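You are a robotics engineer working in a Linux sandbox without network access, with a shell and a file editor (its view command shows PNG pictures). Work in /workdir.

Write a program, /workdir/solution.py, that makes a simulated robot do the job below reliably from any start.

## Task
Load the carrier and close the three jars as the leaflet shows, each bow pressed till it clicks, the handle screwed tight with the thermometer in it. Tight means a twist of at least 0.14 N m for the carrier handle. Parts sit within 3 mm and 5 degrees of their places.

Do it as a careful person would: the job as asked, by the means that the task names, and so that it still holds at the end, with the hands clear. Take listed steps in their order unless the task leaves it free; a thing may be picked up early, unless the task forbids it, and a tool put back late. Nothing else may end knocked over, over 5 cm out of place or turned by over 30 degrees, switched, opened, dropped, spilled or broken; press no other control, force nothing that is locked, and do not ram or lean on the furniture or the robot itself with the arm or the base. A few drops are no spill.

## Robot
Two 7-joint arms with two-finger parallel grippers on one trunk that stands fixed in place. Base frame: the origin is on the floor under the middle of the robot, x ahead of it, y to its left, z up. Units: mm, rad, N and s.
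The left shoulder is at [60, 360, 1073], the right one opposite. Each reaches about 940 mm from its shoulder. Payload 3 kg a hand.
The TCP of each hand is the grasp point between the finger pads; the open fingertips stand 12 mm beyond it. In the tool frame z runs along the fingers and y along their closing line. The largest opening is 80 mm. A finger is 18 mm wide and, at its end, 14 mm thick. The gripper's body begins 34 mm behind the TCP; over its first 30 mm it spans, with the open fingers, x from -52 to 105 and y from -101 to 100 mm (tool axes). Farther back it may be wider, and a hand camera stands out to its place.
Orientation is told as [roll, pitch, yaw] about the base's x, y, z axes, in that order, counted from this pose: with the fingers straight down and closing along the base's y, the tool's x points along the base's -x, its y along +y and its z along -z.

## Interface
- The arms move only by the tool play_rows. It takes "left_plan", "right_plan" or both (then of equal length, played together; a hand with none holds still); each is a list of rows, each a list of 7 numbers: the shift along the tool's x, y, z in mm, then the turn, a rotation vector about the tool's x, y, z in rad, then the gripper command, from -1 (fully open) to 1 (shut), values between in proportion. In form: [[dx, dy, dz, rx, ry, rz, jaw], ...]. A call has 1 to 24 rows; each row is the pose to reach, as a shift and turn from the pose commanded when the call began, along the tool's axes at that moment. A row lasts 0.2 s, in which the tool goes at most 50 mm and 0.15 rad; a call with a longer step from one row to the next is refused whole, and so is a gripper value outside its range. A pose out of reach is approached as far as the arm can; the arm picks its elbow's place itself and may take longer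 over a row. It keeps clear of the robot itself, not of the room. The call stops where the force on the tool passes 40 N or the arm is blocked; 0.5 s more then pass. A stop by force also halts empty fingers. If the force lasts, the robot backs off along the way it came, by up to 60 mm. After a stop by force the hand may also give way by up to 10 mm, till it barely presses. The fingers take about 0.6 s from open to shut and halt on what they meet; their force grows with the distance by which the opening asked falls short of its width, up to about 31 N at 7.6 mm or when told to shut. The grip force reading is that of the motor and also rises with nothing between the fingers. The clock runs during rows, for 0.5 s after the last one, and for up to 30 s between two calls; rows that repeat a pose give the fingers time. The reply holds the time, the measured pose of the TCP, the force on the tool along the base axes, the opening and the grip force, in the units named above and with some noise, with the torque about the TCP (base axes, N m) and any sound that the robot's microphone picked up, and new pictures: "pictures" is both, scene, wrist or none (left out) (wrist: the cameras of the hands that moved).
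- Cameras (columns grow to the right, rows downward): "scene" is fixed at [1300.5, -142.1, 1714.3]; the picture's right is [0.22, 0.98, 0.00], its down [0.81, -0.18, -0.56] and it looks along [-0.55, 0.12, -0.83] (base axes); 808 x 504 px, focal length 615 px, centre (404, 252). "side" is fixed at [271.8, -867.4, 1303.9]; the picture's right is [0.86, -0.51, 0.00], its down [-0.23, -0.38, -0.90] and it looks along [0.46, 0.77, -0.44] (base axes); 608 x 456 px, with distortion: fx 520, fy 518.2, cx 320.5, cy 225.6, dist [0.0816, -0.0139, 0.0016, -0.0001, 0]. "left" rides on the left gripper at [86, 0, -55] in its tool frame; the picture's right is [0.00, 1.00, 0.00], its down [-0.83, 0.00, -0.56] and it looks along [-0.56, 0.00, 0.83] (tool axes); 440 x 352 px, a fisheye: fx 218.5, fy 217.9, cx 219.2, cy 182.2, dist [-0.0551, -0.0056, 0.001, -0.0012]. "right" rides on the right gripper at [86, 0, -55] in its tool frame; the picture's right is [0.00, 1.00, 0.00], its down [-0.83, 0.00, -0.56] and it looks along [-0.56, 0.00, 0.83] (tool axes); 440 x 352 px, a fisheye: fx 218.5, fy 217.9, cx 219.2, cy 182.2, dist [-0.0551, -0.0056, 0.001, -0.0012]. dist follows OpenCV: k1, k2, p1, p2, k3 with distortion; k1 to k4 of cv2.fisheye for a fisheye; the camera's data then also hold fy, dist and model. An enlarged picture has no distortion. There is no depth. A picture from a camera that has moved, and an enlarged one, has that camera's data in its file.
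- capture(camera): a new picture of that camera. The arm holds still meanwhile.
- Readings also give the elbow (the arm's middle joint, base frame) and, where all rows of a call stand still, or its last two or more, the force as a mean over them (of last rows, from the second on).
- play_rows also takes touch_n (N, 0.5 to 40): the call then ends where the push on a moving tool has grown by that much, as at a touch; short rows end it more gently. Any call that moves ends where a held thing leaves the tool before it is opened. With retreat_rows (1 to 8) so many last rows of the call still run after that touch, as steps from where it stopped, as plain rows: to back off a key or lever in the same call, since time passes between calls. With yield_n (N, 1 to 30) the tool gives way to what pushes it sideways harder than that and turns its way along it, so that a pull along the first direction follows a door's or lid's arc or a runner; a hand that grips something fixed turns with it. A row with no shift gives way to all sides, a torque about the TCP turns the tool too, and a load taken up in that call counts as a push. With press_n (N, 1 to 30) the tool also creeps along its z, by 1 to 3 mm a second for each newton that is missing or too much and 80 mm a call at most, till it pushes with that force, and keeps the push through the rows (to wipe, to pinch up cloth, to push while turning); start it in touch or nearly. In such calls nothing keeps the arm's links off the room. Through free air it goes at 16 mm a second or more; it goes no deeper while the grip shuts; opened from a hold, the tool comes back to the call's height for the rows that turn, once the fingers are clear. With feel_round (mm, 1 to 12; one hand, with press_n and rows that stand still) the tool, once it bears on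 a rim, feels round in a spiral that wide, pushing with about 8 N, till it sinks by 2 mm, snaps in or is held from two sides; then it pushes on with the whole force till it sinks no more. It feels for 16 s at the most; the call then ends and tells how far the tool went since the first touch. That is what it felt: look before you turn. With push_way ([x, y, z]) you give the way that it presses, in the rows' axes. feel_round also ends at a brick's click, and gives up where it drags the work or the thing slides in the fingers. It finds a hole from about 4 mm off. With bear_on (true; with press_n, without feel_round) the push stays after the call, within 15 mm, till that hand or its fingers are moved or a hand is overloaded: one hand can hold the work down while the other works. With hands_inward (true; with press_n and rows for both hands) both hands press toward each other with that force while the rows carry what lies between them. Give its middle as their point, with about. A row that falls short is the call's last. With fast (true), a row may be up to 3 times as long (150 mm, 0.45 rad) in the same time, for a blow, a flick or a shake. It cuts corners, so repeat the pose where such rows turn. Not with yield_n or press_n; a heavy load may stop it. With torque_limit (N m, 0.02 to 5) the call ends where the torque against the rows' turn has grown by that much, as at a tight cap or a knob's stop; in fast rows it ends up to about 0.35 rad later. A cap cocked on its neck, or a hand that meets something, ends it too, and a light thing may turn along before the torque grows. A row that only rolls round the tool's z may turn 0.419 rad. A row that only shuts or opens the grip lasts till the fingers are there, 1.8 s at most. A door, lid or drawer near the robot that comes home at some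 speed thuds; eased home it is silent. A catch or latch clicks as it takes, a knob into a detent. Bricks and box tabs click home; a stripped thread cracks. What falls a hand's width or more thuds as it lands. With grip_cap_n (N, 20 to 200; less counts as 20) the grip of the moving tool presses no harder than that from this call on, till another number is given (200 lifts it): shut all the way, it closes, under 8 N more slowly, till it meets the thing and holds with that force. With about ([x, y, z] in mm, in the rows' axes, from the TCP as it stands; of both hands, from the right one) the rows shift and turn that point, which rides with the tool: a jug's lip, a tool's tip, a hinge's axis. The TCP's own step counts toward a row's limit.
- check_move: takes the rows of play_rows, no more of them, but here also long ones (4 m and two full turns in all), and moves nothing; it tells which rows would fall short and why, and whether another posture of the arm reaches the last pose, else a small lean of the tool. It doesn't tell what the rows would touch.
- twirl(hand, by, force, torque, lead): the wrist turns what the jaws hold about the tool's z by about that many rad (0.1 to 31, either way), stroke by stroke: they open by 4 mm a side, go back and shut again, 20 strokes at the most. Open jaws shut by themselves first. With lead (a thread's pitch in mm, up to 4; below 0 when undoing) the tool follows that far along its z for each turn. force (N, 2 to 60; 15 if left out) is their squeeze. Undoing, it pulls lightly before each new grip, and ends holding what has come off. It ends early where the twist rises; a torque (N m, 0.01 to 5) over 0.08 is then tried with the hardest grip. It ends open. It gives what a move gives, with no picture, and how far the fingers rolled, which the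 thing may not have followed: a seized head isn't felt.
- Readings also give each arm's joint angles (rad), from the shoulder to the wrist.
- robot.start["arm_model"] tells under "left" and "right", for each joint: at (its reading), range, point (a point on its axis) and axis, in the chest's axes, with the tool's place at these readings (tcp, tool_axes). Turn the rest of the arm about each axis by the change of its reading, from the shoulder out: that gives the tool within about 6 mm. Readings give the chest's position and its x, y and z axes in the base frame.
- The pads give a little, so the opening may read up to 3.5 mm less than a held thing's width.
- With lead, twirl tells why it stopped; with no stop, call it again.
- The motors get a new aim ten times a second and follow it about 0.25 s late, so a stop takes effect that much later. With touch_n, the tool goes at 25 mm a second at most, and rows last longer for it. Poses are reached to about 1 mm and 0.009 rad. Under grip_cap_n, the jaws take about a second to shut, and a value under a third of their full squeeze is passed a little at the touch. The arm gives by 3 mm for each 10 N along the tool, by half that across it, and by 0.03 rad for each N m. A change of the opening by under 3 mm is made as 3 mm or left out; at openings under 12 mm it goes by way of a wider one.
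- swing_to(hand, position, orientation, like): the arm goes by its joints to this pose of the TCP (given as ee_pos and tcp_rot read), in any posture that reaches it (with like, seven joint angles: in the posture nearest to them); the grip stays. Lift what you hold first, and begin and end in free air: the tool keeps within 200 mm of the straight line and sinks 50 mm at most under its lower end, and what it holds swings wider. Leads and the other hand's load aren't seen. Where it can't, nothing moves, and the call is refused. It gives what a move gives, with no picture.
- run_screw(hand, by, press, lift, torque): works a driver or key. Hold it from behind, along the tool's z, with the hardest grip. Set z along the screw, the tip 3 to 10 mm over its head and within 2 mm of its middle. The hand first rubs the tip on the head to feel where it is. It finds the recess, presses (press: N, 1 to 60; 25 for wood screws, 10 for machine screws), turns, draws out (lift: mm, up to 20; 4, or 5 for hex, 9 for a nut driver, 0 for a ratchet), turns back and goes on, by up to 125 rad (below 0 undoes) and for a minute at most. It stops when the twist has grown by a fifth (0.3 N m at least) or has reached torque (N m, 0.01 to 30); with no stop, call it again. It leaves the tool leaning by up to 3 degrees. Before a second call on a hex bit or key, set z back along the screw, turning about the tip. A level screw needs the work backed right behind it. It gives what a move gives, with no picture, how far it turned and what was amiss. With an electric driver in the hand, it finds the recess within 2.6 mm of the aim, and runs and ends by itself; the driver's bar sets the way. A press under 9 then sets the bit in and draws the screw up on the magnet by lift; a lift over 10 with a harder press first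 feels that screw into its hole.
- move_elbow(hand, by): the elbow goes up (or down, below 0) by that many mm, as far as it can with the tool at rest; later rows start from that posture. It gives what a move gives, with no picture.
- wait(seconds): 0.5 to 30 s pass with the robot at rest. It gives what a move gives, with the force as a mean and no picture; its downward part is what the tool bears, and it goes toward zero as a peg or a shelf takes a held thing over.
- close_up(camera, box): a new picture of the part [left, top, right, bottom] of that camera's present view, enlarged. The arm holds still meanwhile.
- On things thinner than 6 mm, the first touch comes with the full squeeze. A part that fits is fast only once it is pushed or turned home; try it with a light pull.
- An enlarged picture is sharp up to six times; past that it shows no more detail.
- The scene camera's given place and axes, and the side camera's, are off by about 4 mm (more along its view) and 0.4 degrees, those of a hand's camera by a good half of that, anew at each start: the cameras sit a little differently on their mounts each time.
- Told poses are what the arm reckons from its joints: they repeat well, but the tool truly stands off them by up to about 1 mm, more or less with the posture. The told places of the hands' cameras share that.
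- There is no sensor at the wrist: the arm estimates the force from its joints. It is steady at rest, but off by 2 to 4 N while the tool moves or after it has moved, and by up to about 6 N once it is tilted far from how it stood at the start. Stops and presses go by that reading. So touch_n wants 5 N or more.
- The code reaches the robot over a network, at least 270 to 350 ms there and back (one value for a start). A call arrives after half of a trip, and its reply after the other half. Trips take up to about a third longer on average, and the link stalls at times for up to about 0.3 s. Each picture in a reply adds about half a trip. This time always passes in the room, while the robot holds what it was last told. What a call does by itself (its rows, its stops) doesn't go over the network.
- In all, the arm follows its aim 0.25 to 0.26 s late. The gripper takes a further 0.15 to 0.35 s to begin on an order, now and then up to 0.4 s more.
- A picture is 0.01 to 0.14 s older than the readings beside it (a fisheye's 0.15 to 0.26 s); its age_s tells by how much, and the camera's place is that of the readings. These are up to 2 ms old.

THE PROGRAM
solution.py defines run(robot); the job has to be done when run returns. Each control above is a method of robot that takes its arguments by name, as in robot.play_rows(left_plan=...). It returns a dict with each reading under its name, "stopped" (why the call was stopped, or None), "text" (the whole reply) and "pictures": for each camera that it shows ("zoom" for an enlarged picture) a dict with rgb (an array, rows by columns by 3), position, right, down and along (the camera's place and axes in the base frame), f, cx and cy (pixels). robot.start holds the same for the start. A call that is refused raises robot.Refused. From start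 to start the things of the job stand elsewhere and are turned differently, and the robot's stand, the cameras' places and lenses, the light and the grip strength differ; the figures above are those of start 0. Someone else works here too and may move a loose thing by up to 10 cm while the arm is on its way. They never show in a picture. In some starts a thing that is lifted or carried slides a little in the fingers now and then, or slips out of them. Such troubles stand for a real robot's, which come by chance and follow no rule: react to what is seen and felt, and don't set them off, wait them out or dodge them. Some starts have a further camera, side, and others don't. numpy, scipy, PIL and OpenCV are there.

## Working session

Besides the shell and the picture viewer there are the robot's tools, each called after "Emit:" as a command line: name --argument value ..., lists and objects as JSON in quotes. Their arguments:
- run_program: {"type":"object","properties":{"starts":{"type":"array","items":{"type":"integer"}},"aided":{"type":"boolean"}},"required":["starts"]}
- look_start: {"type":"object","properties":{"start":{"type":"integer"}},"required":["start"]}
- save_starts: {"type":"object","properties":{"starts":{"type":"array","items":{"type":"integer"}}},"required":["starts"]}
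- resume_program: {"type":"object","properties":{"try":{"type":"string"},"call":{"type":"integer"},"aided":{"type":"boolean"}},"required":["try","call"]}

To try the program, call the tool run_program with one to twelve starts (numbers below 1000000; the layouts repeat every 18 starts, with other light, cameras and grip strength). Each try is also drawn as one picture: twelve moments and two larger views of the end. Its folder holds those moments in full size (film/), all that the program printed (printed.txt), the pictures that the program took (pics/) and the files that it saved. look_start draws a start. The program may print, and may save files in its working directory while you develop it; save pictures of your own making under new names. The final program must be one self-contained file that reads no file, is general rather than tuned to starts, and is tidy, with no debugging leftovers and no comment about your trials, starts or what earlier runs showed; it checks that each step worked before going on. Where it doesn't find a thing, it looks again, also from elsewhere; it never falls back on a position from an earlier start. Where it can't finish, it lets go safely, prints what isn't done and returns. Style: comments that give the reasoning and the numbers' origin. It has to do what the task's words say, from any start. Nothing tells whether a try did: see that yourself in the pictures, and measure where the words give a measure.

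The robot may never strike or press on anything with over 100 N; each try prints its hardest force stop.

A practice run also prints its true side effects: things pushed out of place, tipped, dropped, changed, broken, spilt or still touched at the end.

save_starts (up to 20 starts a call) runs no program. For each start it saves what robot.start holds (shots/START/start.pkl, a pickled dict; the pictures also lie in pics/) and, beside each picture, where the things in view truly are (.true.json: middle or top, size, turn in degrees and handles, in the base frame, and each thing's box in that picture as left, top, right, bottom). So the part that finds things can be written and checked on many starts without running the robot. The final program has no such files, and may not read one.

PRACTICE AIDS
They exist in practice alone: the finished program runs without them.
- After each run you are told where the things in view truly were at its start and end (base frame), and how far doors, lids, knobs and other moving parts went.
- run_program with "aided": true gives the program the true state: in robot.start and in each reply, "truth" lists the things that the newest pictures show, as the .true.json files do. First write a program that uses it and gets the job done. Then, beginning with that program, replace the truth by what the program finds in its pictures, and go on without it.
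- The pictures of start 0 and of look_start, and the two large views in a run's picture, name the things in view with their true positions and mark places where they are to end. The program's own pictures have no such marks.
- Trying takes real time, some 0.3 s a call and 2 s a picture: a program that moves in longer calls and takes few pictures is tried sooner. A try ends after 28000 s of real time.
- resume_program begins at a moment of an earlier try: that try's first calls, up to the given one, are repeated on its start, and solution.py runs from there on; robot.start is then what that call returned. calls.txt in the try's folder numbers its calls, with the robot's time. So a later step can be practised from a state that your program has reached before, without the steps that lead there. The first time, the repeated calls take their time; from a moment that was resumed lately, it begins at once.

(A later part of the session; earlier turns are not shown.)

```bash
cd /workdir && cat src/p8_steps.py
```

```text
# ---------------------------------------------------------------- the job


class Job(Cell):
    def __init__(self, robot):
        super().__init__(robot)
        self.seats = seats()

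    def run(self):
        for arm in self.arms:
            arm.park()
        self.persist(lambda: self.explore() or True)
        for seat in self.seats:
            self.persist(lambda: self.mount(seat))

    def persist(self, step):
        """Repeat the step till it tells that it is through, and start anew from a safe state after each trouble."""
        troubles, shaken = 0, False
        for _ in range(40):
            try:
                if shaken:
                    self.recover()
                    shaken = False
                if step():
                    return
            except Trouble as trouble:
                troubles, shaken = troubles + 1, True
                print(f"again: {trouble}")
                if troubles == 8:
                    break
        raise Trouble("a step fails again and again")

    def recover(self):
        """Get both hands up from the table, and look for what has gone astray."""
        for arm in self.arms:
            arm.travel(arm.aim)
        while self.world.astray:
            self.lose(self.world.astray.pop())

    def holder(self):
        return next((arm for arm in self.arms if arm.load), None)

    # -- taking and putting down

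    def pick(self, things, allowed=lambda arm, tool: True):
        """Grip the one of these things that is easiest to take. Gives the arm, or None if it only got nearer."""
        choices = [(choice, thing) for thing in things if (choice := self.choose(thing, allowed))]
        if not choices:
            thing = things[0]
            if self.sight_lying(self.visit(thing), thing) and not self.choose(thing, allowed):
                self.make_room(thing, allowed)
            return None
        (_, arm, grasp, tool), thing = min(choices, key=lambda c: c[0][0])
        self.use(arm).travel(hover(tool))
        arm.open(grasp.opening)
        choice = self.sight_lying(arm, thing) and self.choose(thing, allowed)
        if not choice or choice[1] is not arm:
            return None
        _, _, grasp, tool = choice
        arm.open(grasp.opening)
        arm.travel(tool)
        try:
            # Quickly while only the fingers are among the things, and slowly for the last 12 mm.
            touched = arm.feel(tool.raised(12), 8, 10) or arm.feel(tool, 8, 3)
            if touched and arm.pose.p[2] > tool.p[2] + 2.5:
                raise Trouble(f"the {arm.name} hand met something over the {thing.shape.name}")
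            self.centre_on(arm, thing)
            arm.grip(thing, grasp)
        except Trouble:
            self.failed.append(tool)
            raise
        return arm

    def centre_on(self, arm, thing):
        """A last look before the grip, as someone may have moved the thing while the hand came down.
        From so near less of its outline matches, but at an empty place under 0.3 does."""
        fit = self.gaze(arm, thing)[1](thing.pose, np.minimum(at_rest(thing.shape, thing.pose), 2))
        shift = (fit.pose(thing.pose.local(arm.aim.p)) - arm.aim.p) * (1, 1, 0)
        if fit.match < 0.35 or np.linalg.norm(shift) > 4:
            raise Trouble(f"the {thing.shape.name} isn't between the fingers")
        if fit.match >= MATCH:
            thing.put(fit.pose, None)
            if np.linalg.norm(shift) > 1.5:
                arm.feel(arm.aim.moved(shift), 8, 2)

    def make_room(self, thing, allowed):
        """Take away a loose thing that is in the hand's way."""
        known = self.world.things
        near = sorted((other for other in known if other.shape in GRASPS and other.shape is not CARRIER
                       and other is not thing and not other.base), key=lambda other: apart(other.middle, thing.middle))[:4]
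        for others in (list(some) for count in (1, 2, 4) for some in itertools.combinations(near, count)):
            self.world.things = [other for other in known if other not in others]
            helps = self.choose(thing, allowed)
            self.world.things = known
            if helps and any(map(self.choose, others)):
                arm = self.pick(others)
                return arm and self.put_aside(arm)
        raise Trouble(f"there is no way to take the {thing.shape.name}")

    def put_aside(self, arm):
        arm.travel(arm.aim)
        tool = self.resting_pose(arm)
        arm.travel(tool)
        if not arm.feel(tool.raised(12), 8, 10):
            arm.feel(tool, 6, 2)
        arm.release()
        arm.travel(arm.aim)

    def hand_over(self, giver):
        taker, thing = self.other(giver), giver.load
        giver.travel(self.meeting(giver))
        grasp, tool = self.taking(taker, thing.pose, thing.shape)
        taker.open(grasp.opening)
        taker.travel(tool @ Pose((0, 0, -60)))
        try:
            self.sight_held(taker, thing)
            grasp, tool = self.taking(taker, thing.pose, thing.shape)
            taker.settle(tool @ Pose((0, 0, -25)))
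            if taker.feel(tool, 8, 4):
                raise Trouble(f"the {taker.name} hand met something at the handover")
            taker.grip(thing, grasp)
            giver.release(opening=min(80, giver.grasp.opening + 10))
        finally:
            spare = giver if taker.load else taker
            spare.withdraw()
            spare.park()

    # -- the carrier

    def handy(self, carrier_pose, spare):
        """Whether both arms reach all cups with upright hands (795 mm from a shoulder), with so much to spare."""
        return all(apart(cup, arm.shoulder) < 795 - spare for cup in carrier_pose(CUPS) for arm in self.arms)

    def fetch_carrier(self, carrier):
        """Take the next step towards sliding the carrier to where both arms can work on it."""
        start = carrier.pose.p
        options = []
        goals = grid(np.arange(600.0, 760, 10), np.arange(-120.0, 121, 10), [start[2]])
        others = [thing for thing in self.world.things if thing is not carrier and not thing.base]
        for goal in goals[self.world.inland(goals) > PLATE + 25]:
            if self.handy(Pose(goal, carrier.pose.R), 15):
                # Loose things keep 25 mm from the plate, which leaves room to take them later.
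                gaps = [(from_stretch(thing.skin, start, goal).min() - PLATE, thing) for thing in others]
                blockers = [thing for gap, thing in gaps if gap < 25 and thing.shape in GRASPS]
                squeeze = max([15 - gap for gap, thing in gaps if thing.shape not in GRASPS] + [0])
                options.append((apart(start, goal) + 100 * len(blockers) + 100 * squeeze, goal, blockers))
        if not options:
            raise Trouble("there is no place for the carrier that both arms reach")
        _, goal, blockers = min(options, key=lambda option: option[0])
        self.lane = (start, goal)

        def can_slide(arm, tool):
            way = arm.way(tool, tool.moved(goal - start), 15)
            moving = [thing for thing in self.world.things if carrier in (thing, thing.base)]
            return arm.reaches(way[-1]) and all(arm.room(pose, 20, 8, moving) > 1 for pose in way)

        if blockers:
            self.pick(blockers)
        elif arm := self.pick([carrier], can_slide):
            try:
                arm.feel(arm.aim.moved((goal - carrier.pose.p) * (1, 1, 0)), 15, 5)
            finally:
                arm.release()
                carrier.put(Pose((*carrier.pose.p[:2], TABLE), turn(heading(carrier.pose.R[:, 0]) * UP)), None)
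            arm.travel(self.lookout(arm, carrier.middle, 0))
            self.sight_carrier(arm)

    # -- the leaflet's steps

    def mount(self, seat):
        """Take the next step towards filling this seat; tells whether it is filled."""
        if seat.thing:
            return True
        arm, carrier = self.holder(), self.the(CARRIER)
        # The carrier is slid by an empty cup, so that has to be done before the last jar goes in.
        if seat.shape is JAR and not self.handy(carrier.pose, 5):
            return self.put_aside(arm) if arm else self.fetch_carrier(carrier)
        self.lane = None
        if not arm:
            for idle in self.arms:
                idle.straighten()
            self.take_next(seat.shape)
        elif arm.load.shape is HANDLE and np.linalg.norm(arm.load.pose.p - carrier.pose(seat.pose.p)) < 9:
            self.screw(arm, seat)
        elif arm.grasp.role == MOVE or arm.load.shape is not seat.shape or arm.tries == 2:
            self.put_aside(arm)
        elif arm.grasp.role == GIVE:
            self.hand_over(arm)
        else:
            self.put_on(arm, seat)
        return False

    def take_next(self, shape):
        """Pick up a part of this kind. One that lies on the carrier comes first, unless it sits right after all."""
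        things = self.loose(shape)
        for thing in things:
            if apart(thing.middle, self.the(CARRIER).middle) < PLATE:
                arm = self.visit(thing)
                if self.sight_lying(arm, thing) and not self.sits(arm, thing) and not self.line_up(arm, thing):
                    self.pick([thing])
                return
        self.pick(things)

    def line_up(self, arm, thing):
        """A ring that has caught on a jar's neck is as wide as the flange under it: a pinch across both,
        from the side to which it hangs, lines it up, and it drops. Tells whether this was such a ring."""
        for seat in self.seats:
            seated = self.the(CARRIER).pose @ seat.pose
            if thing.shape is seat.shape is RING and np.linalg.norm(thing.pose.p - seated.p) < 12:
                hangs = heading(thing.pose((0, 0, 26)) - seated.p)
                tool = min((Pose(seated.p + 4 * UP, turn((hangs + side * np.pi / 2) * UP) @ DOWN) for side in (-1, 1)),
                           key=lambda tool: abs(arm.twist(tool)))
                arm.open(78)
                arm.travel(tool)
                if not arm.feel(tool, 8, 4):
                    arm.open(0)
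                    arm.open(78)
                self.check(arm, thing, seated)
                return True
        return False

    def put_on(self, arm, seat):
        thing, carrier = arm.load, self.the(CARRIER)
        arm.tries, seat.fastened = arm.tries + 1, False
        place = seat.pose @ self.placing(arm, carrier.pose @ seat.pose)

        def goal():
            return carrier.pose @ place @ thing.offset.inv()

        arm.travel(goal().raised(seat.entry + 20))
        self.sight_carrier(arm)
        self.sight_held(arm, thing)
        tool = goal()
        if not arm.reaches(tool):
            raise Trouble("the carrier has moved out of reach")
        arm.glide(tool.raised(max(arm.aim.p[2] - tool.p[2], seat.entry + 20)))
        if arm.feel(tool.raised(seat.entry + 8), 8, 10):
            raise Trouble(f"the {thing.shape.name} met something over its place")
        arm.settle(tool.raised(seat.entry + 4))
        if seat.shape is HANDLE:
            return self.insert(arm, tool.raised(THREAD), seat.entry - THREAD)
        if seat.shape is RING:
            self.drop_ring(arm, tool)
        elif seat.shape is BOW:
            self.press_bow(arm, tool)
            seat.fastened = True
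        else:
            self.insert(arm, tool, seat.entry)
        arm.release(opening=12 if seat.shape is RING else None)
        self.check(arm, thing, carrier.pose @ place)

    def insert(self, arm, tool, entry):
        """Lower the load till it bears on something. If that is the rim of its hole, feel round for the hole."""
        rim = tool.p[2] + min(entry / 2, 7)
        arm.feel(tool.raised(-5), 6, 2)
        if arm.pose.p[2] > rim:
            arm.follow([arm.aim] * 3, press_n=8, feel_round=4)
            arm.glide(arm.aim.raised(0.5))
            arm.feel(arm.aim.raised(tool.p[2] - 5 - arm.aim.p[2]), 6, 2)
        if arm.pose.p[2] > rim:
            raise Trouble(f"the {arm.load.shape.name} doesn't go in")

    def drop_ring(self, arm, tool):
        """The finger inside the ring can't pass the jar's mouth, so the ring is let go just over it."""
        arm.settle(tool.raised(0.8 - arm.room(tool, arm.span(), 2, [arm.load])))

    def press_bow(self, arm, tool):
        """Press in steps till the hooks click under the jar's flange; a catch takes 25 N at the most."""
        arm.feel(tool, 6, 2)
        for _ in range(16):
            if "snap" in self.link.readings["text"]:
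                break
            if arm.reading("wrist_force")[2] > 32:
                raise Trouble("the bow doesn't click")
            arm.follow([arm.aim.raised(-1.5)])
        else:
            raise Trouble("the bow doesn't click")
        arm.follow([arm.aim.raised(arm.pose.p[2] - arm.aim.p[2])])      # the arm has given way: unload it

    def screw(self, arm, seat):
        """Run the handle down its thread (1.25 mm a turn), then tighten it."""
        handle, grasp = arm.load, arm.grasp
        try:
            for _ in range(4):
                reply = self.link.call("twirl", hand=arm.name, by=12, force=25, torque=0.2, lead=1.25)
                arm.aim, arm.opening = arm.pose, round(arm.reading("gripper_width"))
                if reply["stopped"]:
                    break
        finally:
            arm.release()       # or the next rise would lift the carrier
        # The strokes may have dragged the carrier a little, and left the wrist anywhere in its range.
        arm.travel(arm.aim.raised(40))
        seated = self.sight_carrier(arm).pose @ seat.pose
        handle.put(seated, None)
        tool = min((seated @ spin @ grasp.pose for spin in HANDLE.spins), key=lambda tool: abs(arm.twist(tool)))
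        arm.travel(tool)
        if arm.feel(tool, 8, 5):
            raise Trouble("the hand met something over the handle")
        seat.fastened = self.tighten(arm, grasp)
        self.check(arm, handle, seated)

    def tighten(self, arm, grasp):
        """One stroke, with a push that keeps the carrier from turning along. Tells whether the twist stood clear of
        both the 0.14 N m asked for and the reading's noise (0.1): it stopped the stroke, or showed on letting go."""
        try:
            arm.open(0)
            stopped = arm.follow([arm.aim @ Pose(R=turn(0.03 * k * UP)) for k in range(1, 21)], press_n=10, torque_limit=0.4)
            twist, held = arm.reading("torque")[2], abs(arm.reading("gripper_width") - grasp.width) < 3.5
        finally:
            arm.open(grasp.opening)
        return held and (stopped or twist - arm.reading("torque")[2] > 0.3)

    def check(self, arm, thing, seated):
        arm.travel(arm.aim.raised(60))
        thing.put(seated, None)
        if not (self.sight(arm, thing, (1.5, 1.5, 1, 1, 1, 2), ANYHOW) and self.sits(arm, thing)):
            raise Trouble(f"the {thing.shape.name} doesn't sit right")

    def sits(self, arm, thing):
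        """Count the part, just sighted, as mounted if it sits within the 3 mm and 5 degrees asked for,
        less the pictures' own error. A part that has fallen into another empty seat will do there."""
        shape, carrier = thing.shape, self.sight_carrier(arm)
        for seat in self.seats:
            if seat.shape is shape and not seat.thing and (seat.fastened or shape not in (BOW, HANDLE)):
                seated = carrier.pose @ seat.pose
                miss = max(np.linalg.norm(thing.middle - seated(shape.middle)) / 2.5, shape.askew(thing.pose, seated) / (4 * DEG))
                # Pulling at a fastened part would lift what it holds, so that stays even if it is a little off.
                if miss < (3 if seat.fastened else 1):
                    if miss > 1.2:
                        print(f"not right: the {shape.name} is fastened, but sits off its place")
                    seat.thing = thing
                    thing.put(seated, carrier)
                    return True
        return False

    def stand_down(self):
        """Put down what is still held, and take the hands away."""
        for step in (self.recover, lambda: self.holder() and self.put_aside(self.holder()), *(arm.park for arm in self.arms)):
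            try:
                step()
            except Trouble as trouble:
                print(f"while letting go: {trouble}")


def run(robot):
    job = Job(robot)
    try:
        job.run()
    except Trouble as trouble:
        print(f"stopped: {trouble}")
    job.stand_down()
    undone = [seat.shape.name for seat in job.seats if not seat.thing]
    print("not done: " + ", ".join(undone) if undone else "done")
```

Emit:
run_program --starts '[18,19,20,21,22,23,24,25,26,27,28,29]'

```text
start 18: the program ran to its end; ended at 1073 s after 502 calls; force stops 0; side effects: none; picture: runs/030_start18/film.png
truly, at the start (base frame, mm): jar carrier middle [787.0, -53.0, 751.0], turned -88.0 degrees; small jar of apricots middle [745.0, 103.0, 778.0], turned 71.0 degrees; rubber ring middle [663.0, -249.0, 758.0], turned -91.0 degrees; glass lid middle [589.0, 86.0, 746.0], turned 49.0 degrees; small jar of apricots middle [593.0, 432.0, 778.0], turned 124.0 degrees; rubber ring middle [753.0, -251.0, 758.0], turned -91.0 degrees; glass lid middle [858.0, 108.0, 746.0], turned 125.0 degrees; small jar of apricots middle [812.0, 251.0, 778.0], turned 21.0 degrees; rubber ring middle [843.0, -252.0, 758.0], turned -91.0 degrees; glass lid middle [633.0, 305.0, 746.0], turned -27.0 degrees; dial thermometer middle [767.0, -327.0, 769.0], turned 1.0 degrees; spring bow middle [682.0, 213.0, 746.0], turned -99.0 degrees; spring bow middle [701.0, 436.0, 746.0], turned 176.0 degrees; spring bow middle [793.0, 384.0, 746.0], turned -134.0 degrees; carrier handle middle [875.0, -471.0, 754.0], turned -85.0 degrees; draining board middle [753.0, -306.0, 765.0], turned -91.0 degrees
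truly, at the end (base frame, mm): jar carrier middle [674.0, -43.0, 751.0], turned -93.0 degrees; small jar of apricots middle [731.0, -46.0, 783.0], turned 67.0 degrees; rubber ring middle [643.0, -91.0, 813.0], turned -111.0 degrees; glass lid middle [730.0, -46.0, 821.0], turned 27.0 degrees; small jar of apricots middle [643.0, -90.0, 783.0], turned 134.0 degrees; rubber ring middle [730.0, -46.0, 813.0], turned -93.0 degrees; glass lid middle [648.0, 7.0, 821.0], turned 76.0 degrees; small jar of apricots middle [648.0, 7.0, 783.0], turned 17.0 degrees; rubber ring middle [648.0, 6.0, 813.0], turned -80.0 degrees; glass lid middle [642.0, -91.0, 821.0], turned -20.0 degrees; dial thermometer middle [674.0, -42.0, 855.0], turned 178.0 degrees; spring bow middle [643.0, -90.0, 824.0], turned -33.0 degrees; spring bow middle [731.0, -46.0, 824.0], turned -33.0 degrees; spring bow middle [648.0, 7.0, 824.0], turned -33.0 degrees; carrier handle middle [674.0, -43.0, 818.0], turned -166.0 degrees; draining board middle [753.0, -306.0, 765.0], turned -91.0 degrees
done

start 19: the program ran to its end; ended at 1587 s after 683 calls; force stops 0; side effects: none; picture: runs/030_start19/film.png
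truly, at the start (base frame, mm): jar carrier middle [777.0, 34.0, 751.0], turned -167.0 degrees; small jar of apricots middle [582.0, 498.0, 778.0], turned 27.0 degrees; rubber ring middle [630.0, -204.0, 758.0], turned -75.0 degrees; glass lid middle [679.0, 335.0, 746.0], turned -172.0 degrees; small jar of apricots middle [833.0, 196.0, 778.0], turned -102.0 degrees; rubber ring middle [717.0, -181.0, 758.0], turned -75.0 degrees; glass lid middle [792.0, 299.0, 746.0], turned 133.0 degrees; small jar of apricots middle [918.0, 380.0, 778.0], turned -106.0 degrees; rubber ring middle [805.0, -159.0, 758.0], turned -75.0 degrees; glass lid middle [610.0, 44.0, 746.0], turned 13.0 degrees; dial thermometer middle [889.0, -254.0, 769.0], turned -15.0 degrees; spring bow middle [571.0, 308.0, 746.0], turned -100.0 degrees; spring bow middle [697.0, 214.0, 746.0], turned 89.0 degrees; spring bow middle [794.0, 479.0, 746.0], turned -137.0 degrees; carrier handle middle [657.0, -333.0, 762.0], turned -75.0 degrees; draining board middle [731.0, -235.0, 765.0], turned -75.0 degrees
truly, at the end (base frame, mm): jar carrier middle [695.0, 1.0, 751.0], turned -160.0 degrees; small jar of apricots middle [640.0, 10.0, 783.0], turned -13.0 degrees; rubber ring middle [640.0, 10.0, 813.0], turned -86.0 degrees; glass lid middle [639.0, 10.0, 821.0], turned -167.0 degrees; small jar of apricots middle [713.0, -51.0, 783.0], turned -112.0 degrees; rubber ring middle [713.0, -52.0, 813.0], turned -69.0 degrees; glass lid middle [713.0, -52.0, 821.0], turned 139.0 degrees; small jar of apricots middle [731.0, 44.0, 783.0], turned -160.0 degrees; rubber ring middle [731.0, 43.0, 813.0], turned -68.0 degrees; glass lid middle [731.0, 44.0, 821.0], turned 7.0 degrees; dial thermometer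 middle [893.0, -255.0, 769.0], turned -15.0 degrees; spring bow middle [713.0, -51.0, 824.0], turned -100.0 degrees; spring bow middle [640.0, 10.0, 824.0], turned 81.0 degrees; spring bow middle [845.0, 499.0, 759.0], turned -72.0 degrees; carrier handle middle [657.0, -333.0, 762.0], turned -75.0 degrees; draining board middle [731.0, -235.0, 765.0], turned -75.0 degrees
again: the lid slipped from the left hand
again: the bow slipped from the left hand
again: the bow isn't between the fingers
again: the bow isn't between the fingers
again: the bow isn't between the fingers
again: the right arm fell short
again: the bow isn't between the fingers
again: the bow isn't between the fingers
again: the bow isn't between the fingers
stopped: a step fails again and again
not done: bow, handle, thermometer

start 20: the program ran to its end; ended at 1158 s after 534 calls; force stops 0; side effects: none; picture: runs/030_start20/film.png
truly, at the start (base frame, mm): jar carrier middle [739.0, -105.0, 751.0], turned -89.0 degrees; small jar of apricots middle [589.0, -139.0, 778.0], turned -124.0 degrees; rubber ring middle [625.0, -274.0, 758.0], turned -89.0 degrees; glass lid middle [658.0, 326.0, 746.0], turned -69.0 degrees; small jar of apricots middle [587.0, 57.0, 778.0], turned -74.0 degrees; rubber ring middle [715.0, -273.0, 758.0], turned -89.0 degrees; glass lid middle [827.0, 194.0, 746.0], turned 118.0 degrees; small jar of apricots middle [779.0, 61.0, 778.0], turned 68.0 degrees; rubber ring middle [805.0, -271.0, 758.0], turned -89.0 degrees; glass lid middle [700.0, 167.0, 746.0], turned -92.0 degrees; dial thermometer middle [821.0, -522.0, 761.0], turned -76.0 degrees; spring bow middle [588.0, -42.0, 746.0], turned -90.0 degrees; spring bow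 middle [639.0, 245.0, 746.0], turned -5.0 degrees; spring bow middle [784.0, 333.0, 746.0], turned 82.0 degrees; carrier handle middle [872.0, -422.0, 758.0], turned -145.0 degrees; draining board middle [716.0, -328.0, 765.0], turned -89.0 degrees
truly, at the end (base frame, mm): jar carrier middle [664.0, -56.0, 751.0], turned -87.0 degrees; small jar of apricots middle [639.0, -107.0, 783.0], turned -150.0 degrees; rubber ring middle [633.0, -10.0, 813.0], turned -105.0 degrees; glass lid middle [632.0, -9.0, 821.0], turned -65.0 degrees; small jar of apricots middle [633.0, -10.0, 783.0], turned -71.0 degrees; rubber ring middle [639.0, -107.0, 813.0], turned -86.0 degrees; glass lid middle [720.0, -54.0, 821.0], turned 120.0 degrees; small jar of apricots middle [720.0, -54.0, 783.0], turned 72.0 degrees; rubber ring middle [720.0, -54.0, 813.0], turned -84.0 degrees; glass lid middle [639.0, -106.0, 821.0], turned -102.0 degrees; dial thermometer middle [665.0, -57.0, 855.0], turned -165.0 degrees; spring bow middle [720.0, -54.0, 824.0], turned 34.0 degrees; spring bow middle [633.0, -10.0, 824.0], turned 33.0 degrees; spring bow middle [639.0, -107.0, 824.0], turned 34.0 degrees; carrier handle middle [664.0, -56.0, 818.0], turned -158.0 degrees; draining board middle [716.0, -328.0, 765.0], turned -89.0 degrees
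again: the bow isn't between the fingers
done

start 21: the program ran to its end; ended at 968 s after 452 calls; force stops 0; side effects: none; picture: runs/030_start21/film.png
truly, at the start (base frame, mm): jar carrier middle [746.0, 38.0, 751.0], turned 90.0 degrees; small jar of apricots middle [581.0, 15.0, 778.0], turned -28.0 degrees; rubber ring middle [630.0, -200.0, 758.0], turned -92.0 degrees; glass lid middle [578.0, 105.0, 746.0], turned -174.0 degrees; small jar of apricots middle [950.0, 321.0, 778.0], turned -126.0 degrees; rubber ring middle [720.0, -203.0, 758.0], turned -92.0 degrees; glass lid middle [743.0, 311.0, 746.0], turned -83.0 degrees; small jar of apricots middle [833.0, 250.0, 778.0], turned -88.0 degrees; rubber ring middle [810.0, -206.0, 758.0], turned -92.0 degrees; glass lid middle [798.0, 411.0, 746.0], turned -133.0 degrees; dial thermometer middle [651.0, -419.0, 752.0], turned 161.0 degrees; spring bow middle [724.0, 201.0, 746.0], turned -165.0 degrees; spring bow middle [637.0, 420.0, 746.0], turned 177.0 degrees; spring bow middle [620.0, 203.0, 746.0], turned 38.0 degrees; carrier handle middle [839.0, -387.0, 758.0], turned -152.0 degrees; draining board middle [718.0, -258.0, 765.0], turned -92.0 degrees
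truly, at the end (base frame, mm): jar carrier middle [690.0, 12.0, 751.0], turned 91.0 degrees; small jar of apricots middle [634.0, 11.0, 783.0], turned 92.0 degrees; rubber ring middle [630.0, -200.0, 758.0], turned -92.0 degrees; glass lid middle [578.0, 105.0, 746.0], turned -174.0 degrees; small jar of apricots middle [798.0, 635.0, 769.0], turned -116.0 degrees; rubber ring middle [720.0, -203.0, 758.0], turned -92.0 degrees; glass lid middle [743.0, 311.0, 746.0], turned -83.0 degrees; small jar of apricots middle [720.0, -35.0, 783.0], turned -87.0 degrees; rubber ring middle [810.0, -206.0, 758.0], turned -92.0 degrees; glass lid middle [798.0, 411.0, 746.0], turned -133.0 degrees; dial thermometer middle [651.0, -419.0, 752.0], turned 161.0 degrees; spring bow middle [724.0, 201.0, 746.0], turned -165.0 degrees; spring bow middle [637.0, 420.0, 746.0], turned 177.0 degrees; spring bow middle [620.0, 203.0, 746.0], turned 38.0 degrees; carrier handle middle [839.0, -387.0, 758.0], turned -152.0 degrees; draining board middle [718.0, -258.0, 765.0], turned -92.0 degrees
again: the jar slipped from the left hand
again: the jar slipped from the left hand
again: no jar is to be seen
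again: no jar is to be seen
again: no jar is to be seen
again: no jar is to be seen
again: no jar is to be seen
again: no jar is to be seen
again: no jar is to be seen
stopped: a step fails again and again
not done: jar, ring, ring, ring, lid, lid, lid, bow, bow, bow, handle, thermometer

start 22: the program ran to its end; ended at 1155 s after 521 calls; force stops 0; side effects: none; picture: runs/030_start22/film.png
truly, at the start (base frame, mm): jar carrier middle [776.0, 34.0, 751.0], turned -97.0 degrees; small jar of apricots middle [685.0, 425.0, 778.0], turned 15.0 degrees; rubber ring middle [637.0, -186.0, 758.0], turned -98.0 degrees; glass lid middle [587.0, 31.0, 746.0], turned -33.0 degrees; small jar of apricots middle [794.0, 200.0, 778.0], turned 142.0 degrees; rubber ring middle [726.0, -199.0, 758.0], turned -98.0 degrees; glass lid middle [631.0, 335.0, 746.0], turned 0.0 degrees; small jar of apricots middle [678.0, 219.0, 778.0], turned 25.0 degrees; rubber ring middle [815.0, -212.0, 758.0], turned -98.0 degrees; glass lid middle [765.0, 294.0, 746.0], turned -102.0 degrees; dial thermometer middle [758.0, -286.0, 769.0], turned 111.0 degrees; spring bow middle [770.0, 510.0, 746.0], turned -93.0 degrees; spring bow middle [563.0, 426.0, 746.0], turned -100.0 degrees; spring bow middle [807.0, 384.0, 746.0], turned -129.0 degrees; carrier handle middle [725.0, -363.0, 757.0], turned 23.0 degrees; draining board middle [718.0, -253.0, 765.0], turned -98.0 degrees
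truly, at the end (base frame, mm): jar carrier middle [691.0, 10.0, 751.0], turned -101.0 degrees; small jar of apricots middle [654.0, -33.0, 783.0], turned 19.0 degrees; rubber ring middle [654.0, -34.0, 813.0], turned -113.0 degrees; glass lid middle [654.0, -33.0, 821.0], turned 78.0 degrees; small jar of apricots middle [674.0, 62.0, 783.0], turned 131.0 degrees; rubber ring middle [746.0, -2.0, 813.0], turned -99.0 degrees; glass lid middle [746.0, -2.0, 821.0], turned 4.0 degrees; small jar of apricots middle [747.0, -1.0, 783.0], turned 29.0 degrees; rubber ring middle [673.0, 62.0, 813.0], turned -99.0 degrees; glass lid middle [673.0, 62.0, 821.0], turned -113.0 degrees; dial thermometer middle [692.0, 10.0, 855.0], turned -157.0 degrees; spring bow middle [747.0, -1.0, 824.0], turned -42.0 degrees; spring bow middle [654.0, -33.0, 824.0], turned -41.0 degrees; spring bow middle [674.0, 62.0, 824.0], turned -41.0 degrees; carrier handle middle [691.0, 10.0, 818.0], turned -161.0 degrees; draining board middle [718.0, -253.0, 765.0], turned -99.0 degrees
again: the lid isn't between the fingers
again: the left hand met something over the bow
done

start 23: the program ran to its end; ended at 966 s after 460 calls; force stops 0; side effects: none; picture: runs/030_start23/film.png
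truly, at the start (base frame, mm): jar carrier middle [763.0, 49.0, 751.0], turned -13.0 degrees; small jar of apricots middle [691.0, 237.0, 778.0], turned -102.0 degrees; rubber ring middle [665.0, -150.0, 758.0], turned -88.0 degrees; glass lid middle [683.0, 340.0, 746.0], turned -102.0 degrees; small jar of apricots middle [576.0, 164.0, 778.0], turned 169.0 degrees; rubber ring middle [755.0, -147.0, 758.0], turned -88.0 degrees; glass lid middle [606.0, 490.0, 746.0], turned 135.0 degrees; small jar of apricots middle [789.0, 262.0, 778.0], turned -7.0 degrees; rubber ring middle [845.0, -143.0, 758.0], turned -88.0 degrees; glass lid middle [884.0, 293.0, 746.0], turned 49.0 degrees; dial thermometer middle [771.0, -407.0, 761.0], turned -163.0 degrees; spring bow middle [592.0, 386.0, 746.0], turned -9.0 degrees; spring bow middle [739.0, 471.0, 746.0], turned 90.0 degrees; spring bow middle [822.0, 400.0, 746.0], turned -91.0 degrees; carrier handle middle [600.0, -372.0, 754.0], turned 50.0 degrees; draining board middle [757.0, -202.0, 765.0], turned -88.0 degrees
truly, at the end (base frame, mm): jar carrier middle [688.0, 21.0, 751.0], turned -11.0 degrees; small jar of apricots middle [730.0, -15.0, 783.0], turned -114.0 degrees; rubber ring middle [634.0, 4.0, 813.0], turned -102.0 degrees; glass lid middle [634.0, 4.0, 821.0], turned -53.0 degrees; small jar of apricots middle [634.0, 4.0, 783.0], turned 127.0 degrees; rubber ring middle [729.0, -15.0, 813.0], turned -86.0 degrees; glass lid middle [729.0, -15.0, 821.0], turned 140.0 degrees; small jar of apricots middle [698.0, 76.0, 783.0], turned -19.0 degrees; rubber ring middle [698.0, 76.0, 813.0], turned -84.0 degrees; glass lid middle [698.0, 76.0, 821.0], turned 28.0 degrees; dial thermometer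 middle [687.0, 21.0, 855.0], turned -164.0 degrees; spring bow middle [634.0, 4.0, 824.0], turned -71.0 degrees; spring bow middle [730.0, -15.0, 824.0], turned -71.0 degrees; spring bow middle [698.0, 76.0, 824.0], turned -71.0 degrees; carrier handle middle [688.0, 21.0, 818.0], turned -170.0 degrees; draining board middle [757.0, -202.0, 765.0], turned -88.0 degrees
again: the ring doesn't sit right
done

start 24: the program ran to its end; ended at 548 s after 269 calls; force stops 0; side effects: none; picture: runs/030_start24/film.png
truly, at the start (base frame, mm): jar carrier middle [752.0, -140.0, 751.0], turned 92.0 degrees; small jar of apricots middle [789.0, 210.0, 778.0], turned 164.0 degrees; rubber ring middle [677.0, -336.0, 758.0], turned -92.0 degrees; glass lid middle [585.0, -128.0, 746.0], turned -160.0 degrees; small jar of apricots middle [657.0, 287.0, 778.0], turned 98.0 degrees; rubber ring middle [767.0, -339.0, 758.0], turned -92.0 degrees; glass lid middle [918.0, 237.0, 746.0], turned 166.0 degrees; small jar of apricots middle [853.0, 47.0, 778.0], turned -170.0 degrees; rubber ring middle [857.0, -342.0, 758.0], turned -92.0 degrees; glass lid middle [568.0, 88.0, 746.0], turned -80.0 degrees; dial thermometer middle [708.0, -471.0, 769.0], turned -142.0 degrees; spring bow middle [795.0, 303.0, 746.0], turned 116.0 degrees; spring bow middle [641.0, 34.0, 746.0], turned -98.0 degrees; spring bow middle [633.0, 179.0, 746.0], turned 137.0 degrees; carrier handle middle [619.0, -444.0, 757.0], turned -48.0 degrees; draining board middle [765.0, -394.0, 765.0], turned -92.0 degrees
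truly, at the end (base frame, mm): jar carrier middle [689.0, -12.0, 751.0], turned 80.0 degrees; small jar of apricots middle [709.0, -64.0, 783.0], turned 154.0 degrees; rubber ring middle [634.0, -2.0, 813.0], turned -103.0 degrees; glass lid middle [633.0, -2.0, 821.0], turned -155.0 degrees; small jar of apricots middle [634.0, -2.0, 783.0], turned 104.0 degrees; rubber ring middle [709.0, -64.0, 813.0], turned -90.0 degrees; glass lid middle [983.0, 257.0, 746.0], turned 176.0 degrees; small jar of apricots middle [725.0, 32.0, 783.0], turned 151.0 degrees; rubber ring middle [725.0, 31.0, 813.0], turned -89.0 degrees; glass lid middle [709.0, -64.0, 821.0], turned -74.0 degrees; dial thermometer middle [708.0, -471.0, 769.0], turned -142.0 degrees; spring bow middle [795.0, 303.0, 746.0], turned 116.0 degrees; spring bow middle [602.0, 440.0, 746.0], turned -54.0 degrees; spring bow middle [633.0, 179.0, 746.0], turned 137.0 degrees; carrier handle middle [619.0, -444.0, 757.0], turned -48.0 degrees; draining board middle [765.0, -394.0, 765.0], turned -92.0 degrees
again: the lid isn't between the fingers
again: there is no way to take the lid
again: there is no way to take the lid
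again: there is no way to take the lid
again: there is no way to take the lid
again: there is no way to take the lid
again: there is no way to take the lid
again: there is no way to take the lid
stopped: a step fails again and again
not done: lid, bow, bow, bow, handle, thermometer

start 25: the program ran to its end; ended at 985 s after 474 calls; force stops 0; side effects: none; picture: runs/030_start25/film.png
truly, at the start (base frame, mm): jar carrier middle [781.0, 24.0, 751.0], turned -87.0 degrees; small jar of apricots middle [605.0, 203.0, 778.0], turned 12.0 degrees; rubber ring middle [679.0, -162.0, 758.0], turned -96.0 degrees; glass lid middle [594.0, 445.0, 746.0], turned 87.0 degrees; small jar of apricots middle [624.0, 6.0, 778.0], turned -62.0 degrees; rubber ring middle [769.0, -171.0, 758.0], turned -96.0 degrees; glass lid middle [623.0, 307.0, 746.0], turned -72.0 degrees; small jar of apricots middle [820.0, 458.0, 778.0], turned 97.0 degrees; rubber ring middle [858.0, -180.0, 758.0], turned -96.0 degrees; glass lid middle [715.0, 407.0, 746.0], turned -14.0 degrees; dial thermometer middle [568.0, -184.0, 761.0], turned -59.0 degrees; spring bow middle [784.0, 197.0, 746.0], turned 102.0 degrees; spring bow middle [788.0, 310.0, 746.0], turned -10.0 degrees; spring bow middle [877.0, 231.0, 746.0], turned -62.0 degrees; carrier handle middle [782.0, -358.0, 758.0], turned -145.0 degrees; draining board middle [763.0, -226.0, 765.0], turned -96.0 degrees
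truly, at the end (base frame, mm): jar carrier middle [690.0, 0.0, 751.0], turned -88.0 degrees; small jar of apricots middle [663.0, -50.0, 783.0], turned 13.0 degrees; rubber ring middle [662.0, -50.0, 813.0], turned -110.0 degrees; glass lid middle [662.0, -50.0, 821.0], turned 88.0 degrees; small jar of apricots middle [746.0, 0.0, 783.0], turned -1.0 degrees; rubber ring middle [746.0, 0.0, 813.0], turned -95.0 degrees; glass lid middle [746.0, 0.0, 821.0], turned -56.0 degrees; small jar of apricots middle [661.0, 47.0, 783.0], turned 97.0 degrees; rubber ring middle [662.0, 47.0, 813.0], turned -95.0 degrees; glass lid middle [662.0, 47.0, 821.0], turned -14.0 degrees; dial thermometer middle [690.0, -1.0, 855.0], turned -12.0 degrees; spring bow middle [746.0, 0.0, 824.0], turned -28.0 degrees; spring bow middle [663.0, -50.0, 824.0], turned -28.0 degrees; spring bow middle [661.0, 47.0, 824.0], turned -29.0 degrees; carrier handle middle [690.0, 0.0, 818.0], turned -162.0 degrees; draining board middle [763.0, -226.0, 765.0], turned -96.0 degrees
done

start 26: the program ran to its end; ended at 1018 s after 464 calls; force stops 0; side effects: none; picture: runs/030_start26/film.png
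truly, at the start (base frame, mm): jar carrier middle [750.0, 57.0, 751.0], turned -87.0 degrees; small jar of apricots middle [590.0, 166.0, 778.0], turned -54.0 degrees; rubber ring middle [656.0, -147.0, 758.0], turned -91.0 degrees; glass lid middle [598.0, 302.0, 746.0], turned -3.0 degrees; small jar of apricots middle [694.0, 233.0, 778.0], turned 177.0 degrees; rubber ring middle [746.0, -149.0, 758.0], turned -91.0 degrees; glass lid middle [837.0, 469.0, 746.0], turned -106.0 degrees; small jar of apricots middle [851.0, 250.0, 778.0], turned 80.0 degrees; rubber ring middle [836.0, -150.0, 758.0], turned -91.0 degrees; glass lid middle [923.0, 353.0, 746.0], turned -66.0 degrees; dial thermometer middle [766.0, -412.0, 761.0], turned 74.0 degrees; spring bow middle [613.0, 403.0, 746.0], turned 77.0 degrees; spring bow middle [828.0, 386.0, 746.0], turned -13.0 degrees; spring bow middle [701.0, 518.0, 746.0], turned -179.0 degrees; carrier handle middle [869.0, -82.0, 757.0], turned -160.0 degrees; draining board middle [745.0, -204.0, 765.0], turned -91.0 degrees
truly, at the end (base frame, mm): jar carrier middle [681.0, 21.0, 751.0], turned -86.0 degrees; small jar of apricots middle [657.0, -29.0, 783.0], turned -95.0 degrees; rubber ring middle [657.0, -29.0, 813.0], turned -104.0 degrees; glass lid middle [657.0, -29.0, 821.0], turned 0.0 degrees; small jar of apricots middle [737.0, 26.0, 783.0], turned 167.0 degrees; rubber ring middle [737.0, 25.0, 813.0], turned -85.0 degrees; glass lid middle [737.0, 26.0, 821.0], turned -101.0 degrees; small jar of apricots middle [649.0, 67.0, 783.0], turned 84.0 degrees; rubber ring middle [648.0, 66.0, 813.0], turned -90.0 degrees; glass lid middle [648.0, 66.0, 821.0], turned 29.0 degrees; dial thermometer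 middle [681.0, 21.0, 855.0], turned -164.0 degrees; spring bow middle [657.0, -29.0, 824.0], turned -26.0 degrees; spring bow middle [737.0, 26.0, 824.0], turned -26.0 degrees; spring bow middle [649.0, 67.0, 824.0], turned -25.0 degrees; carrier handle middle [681.0, 21.0, 818.0], turned -160.0 degrees; draining board middle [743.0, -204.0, 765.0], turned -91.0 degrees
done

start 27: the program ran to its end; ended at 642 s after 304 calls; force stops 0; side effects: none; picture: runs/030_start27/film.png
truly, at the start (base frame, mm): jar carrier middle [787.0, -167.0, 751.0], turned 73.0 degrees; small jar of apricots middle [641.0, 307.0, 778.0], turned 169.0 degrees; rubber ring middle [676.0, -364.0, 758.0], turned -92.0 degrees; glass lid middle [614.0, -156.0, 746.0], turned 31.0 degrees; small jar of apricots middle [900.0, 159.0, 778.0], turned 24.0 degrees; rubber ring middle [766.0, -366.0, 758.0], turned -92.0 degrees; glass lid middle [684.0, 37.0, 746.0], turned 8.0 degrees; small jar of apricots middle [783.0, 18.0, 778.0], turned 82.0 degrees; rubber ring middle [856.0, -369.0, 758.0], turned -92.0 degrees; glass lid middle [723.0, 175.0, 746.0], turned -123.0 degrees; dial thermometer middle [828.0, -590.0, 752.0], turned 91.0 degrees; spring bow middle [597.0, -2.0, 746.0], turned -77.0 degrees; spring bow middle [753.0, 324.0, 746.0], turned 165.0 degrees; spring bow middle [594.0, 108.0, 746.0], turned 159.0 degrees; carrier handle middle [640.0, -509.0, 758.0], turned 73.0 degrees; draining board middle [764.0, -421.0, 765.0], turned -92.0 degrees
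truly, at the end (base frame, mm): jar carrier middle [787.0, -167.0, 751.0], turned 73.0 degrees; small jar of apricots middle [641.0, 307.0, 778.0], turned 169.0 degrees; rubber ring middle [676.0, -364.0, 758.0], turned -92.0 degrees; glass lid middle [600.0, -621.0, 746.0], turned 31.0 degrees; small jar of apricots middle [900.0, 159.0, 778.0], turned 24.0 degrees; rubber ring middle [766.0, -366.0, 758.0], turned -92.0 degrees; glass lid middle [600.0, -240.0, 746.0], turned 11.0 degrees; small jar of apricots middle [783.0, 18.0, 778.0], turned 82.0 degrees; rubber ring middle [856.0, -369.0, 758.0], turned -92.0 degrees; glass lid middle [723.0, 175.0, 746.0], turned -123.0 degrees; dial thermometer middle [828.0, -590.0, 752.0], turned 91.0 degrees; spring bow middle [661.0, 60.0, 746.0], turned 69.0 degrees; spring bow middle [753.0, 324.0, 746.0], turned 165.0 degrees; spring bow middle [594.0, 108.0, 746.0], turned 159.0 degrees; carrier handle middle [640.0, -509.0, 758.0], turned 73.0 degrees; draining board middle [764.0, -421.0, 765.0], turned -92.0 degrees
again: the lid isn't between the fingers
stopped: a step fails again and again
not done: jar, jar, jar, ring, ring, ring, lid, lid, lid, bow, bow, bow, handle, thermometer

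start 28: the program ran to its end; ended at 1033 s after 463 calls; force stops 0; side effects: none; picture: runs/030_start28/film.png
truly, at the start (base frame, mm): jar carrier middle [772.0, 41.0, 751.0], turned 167.0 degrees; small jar of apricots middle [581.0, -37.0, 778.0], turned -19.0 degrees; rubber ring middle [680.0, -157.0, 758.0], turned -103.0 degrees; glass lid middle [576.0, 227.0, 746.0], turned 72.0 degrees; small jar of apricots middle [672.0, 202.0, 778.0], turned 88.0 degrees; rubber ring middle [768.0, -177.0, 758.0], turned -103.0 degrees; glass lid middle [711.0, 315.0, 746.0], turned -131.0 degrees; small jar of apricots middle [797.0, 217.0, 778.0], turned 49.0 degrees; rubber ring middle [855.0, -196.0, 758.0], turned -103.0 degrees; glass lid middle [853.0, 323.0, 746.0], turned 149.0 degrees; dial thermometer middle [851.0, -346.0, 761.0], turned 55.0 degrees; spring bow middle [587.0, 465.0, 746.0], turned 179.0 degrees; spring bow middle [713.0, 511.0, 746.0], turned -149.0 degrees; spring bow middle [590.0, 321.0, 746.0], turned -25.0 degrees; carrier handle middle [562.0, -222.0, 754.0], turned -168.0 degrees; draining board middle [756.0, -230.0, 765.0], turned -103.0 degrees
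truly, at the end (base frame, mm): jar carrier middle [683.0, 8.0, 751.0], turned 161.0 degrees; small jar of apricots middle [665.0, -45.0, 783.0], turned 23.0 degrees; rubber ring middle [666.0, -45.0, 813.0], turned -108.0 degrees; glass lid middle [666.0, -45.0, 821.0], turned 84.0 degrees; small jar of apricots middle [738.0, 18.0, 783.0], turned 99.0 degrees; rubber ring middle [738.0, 17.0, 813.0], turned -109.0 degrees; glass lid middle [738.0, 17.0, 821.0], turned -136.0 degrees; small jar of apricots middle [646.0, 49.0, 783.0], turned 45.0 degrees; rubber ring middle [646.0, 49.0, 813.0], turned -108.0 degrees; glass lid middle [647.0, 49.0, 821.0], turned 147.0 degrees; dial thermometer middle [683.0, 7.0, 855.0], turned 172.0 degrees; spring bow middle [738.0, 18.0, 824.0], turned -19.0 degrees; spring bow middle [646.0, 49.0, 824.0], turned -19.0 degrees; spring bow middle [665.0, -45.0, 824.0], turned -19.0 degrees; carrier handle middle [683.0, 8.0, 818.0], turned -170.0 degrees; draining board middle [756.0, -230.0, 765.0], turned -103.0 degrees
done

start 29: the program ran to its end; ended at 1105 s after 518 calls; force stops 0; side effects: none; picture: runs/030_start29/film.png
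truly, at the start (base frame, mm): jar carrier middle [750.0, 0.0, 751.0], turned -90.0 degrees; small jar of apricots middle [585.0, -72.0, 778.0], turned -162.0 degrees; rubber ring middle [634.0, -213.0, 758.0], turned -89.0 degrees; glass lid middle [597.0, 50.0, 746.0], turned -109.0 degrees; small jar of apricots middle [663.0, 283.0, 778.0], turned 47.0 degrees; rubber ring middle [724.0, -211.0, 758.0], turned -89.0 degrees; glass lid middle [763.0, 308.0, 746.0], turned 101.0 degrees; small jar of apricots middle [779.0, 178.0, 778.0], turned 18.0 degrees; rubber ring middle [814.0, -209.0, 758.0], turned -89.0 degrees; glass lid middle [910.0, 341.0, 746.0], turned 148.0 degrees; dial thermometer middle [842.0, -134.0, 761.0], turned -144.0 degrees; spring bow middle [604.0, 424.0, 746.0], turned 154.0 degrees; spring bow middle [602.0, 138.0, 746.0], turned -40.0 degrees; spring bow middle [707.0, 405.0, 746.0], turned -157.0 degrees; carrier handle middle [794.0, -347.0, 762.0], turned 111.0 degrees; draining board middle [725.0, -266.0, 765.0], turned -89.0 degrees
truly, at the end (base frame, mm): jar carrier middle [691.0, 0.0, 751.0], turned -91.0 degrees; small jar of apricots middle [746.0, -2.0, 783.0], turned -179.0 degrees; rubber ring middle [662.0, -49.0, 813.0], turned -104.0 degrees; glass lid middle [662.0, -49.0, 821.0], turned -111.0 degrees; small jar of apricots middle [662.0, -49.0, 783.0], turned 46.0 degrees; rubber ring middle [746.0, -2.0, 813.0], turned -89.0 degrees; glass lid middle [746.0, -1.0, 821.0], turned 115.0 degrees; small jar of apricots middle [665.0, 49.0, 783.0], turned 33.0 degrees; rubber ring middle [664.0, 49.0, 813.0], turned -88.0 degrees; glass lid middle [664.0, 49.0, 821.0], turned -125.0 degrees; dial thermometer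 middle [691.0, -1.0, 855.0], turned -147.0 degrees; spring bow middle [662.0, -49.0, 824.0], turned -31.0 degrees; spring bow middle [665.0, 49.0, 824.0], turned -30.0 degrees; spring bow middle [746.0, -2.0, 824.0], turned -32.0 degrees; carrier handle middle [691.0, 0.0, 818.0], turned -165.0 degrees; draining board middle [725.0, -266.0, 765.0], turned -89.0 degrees
done
```

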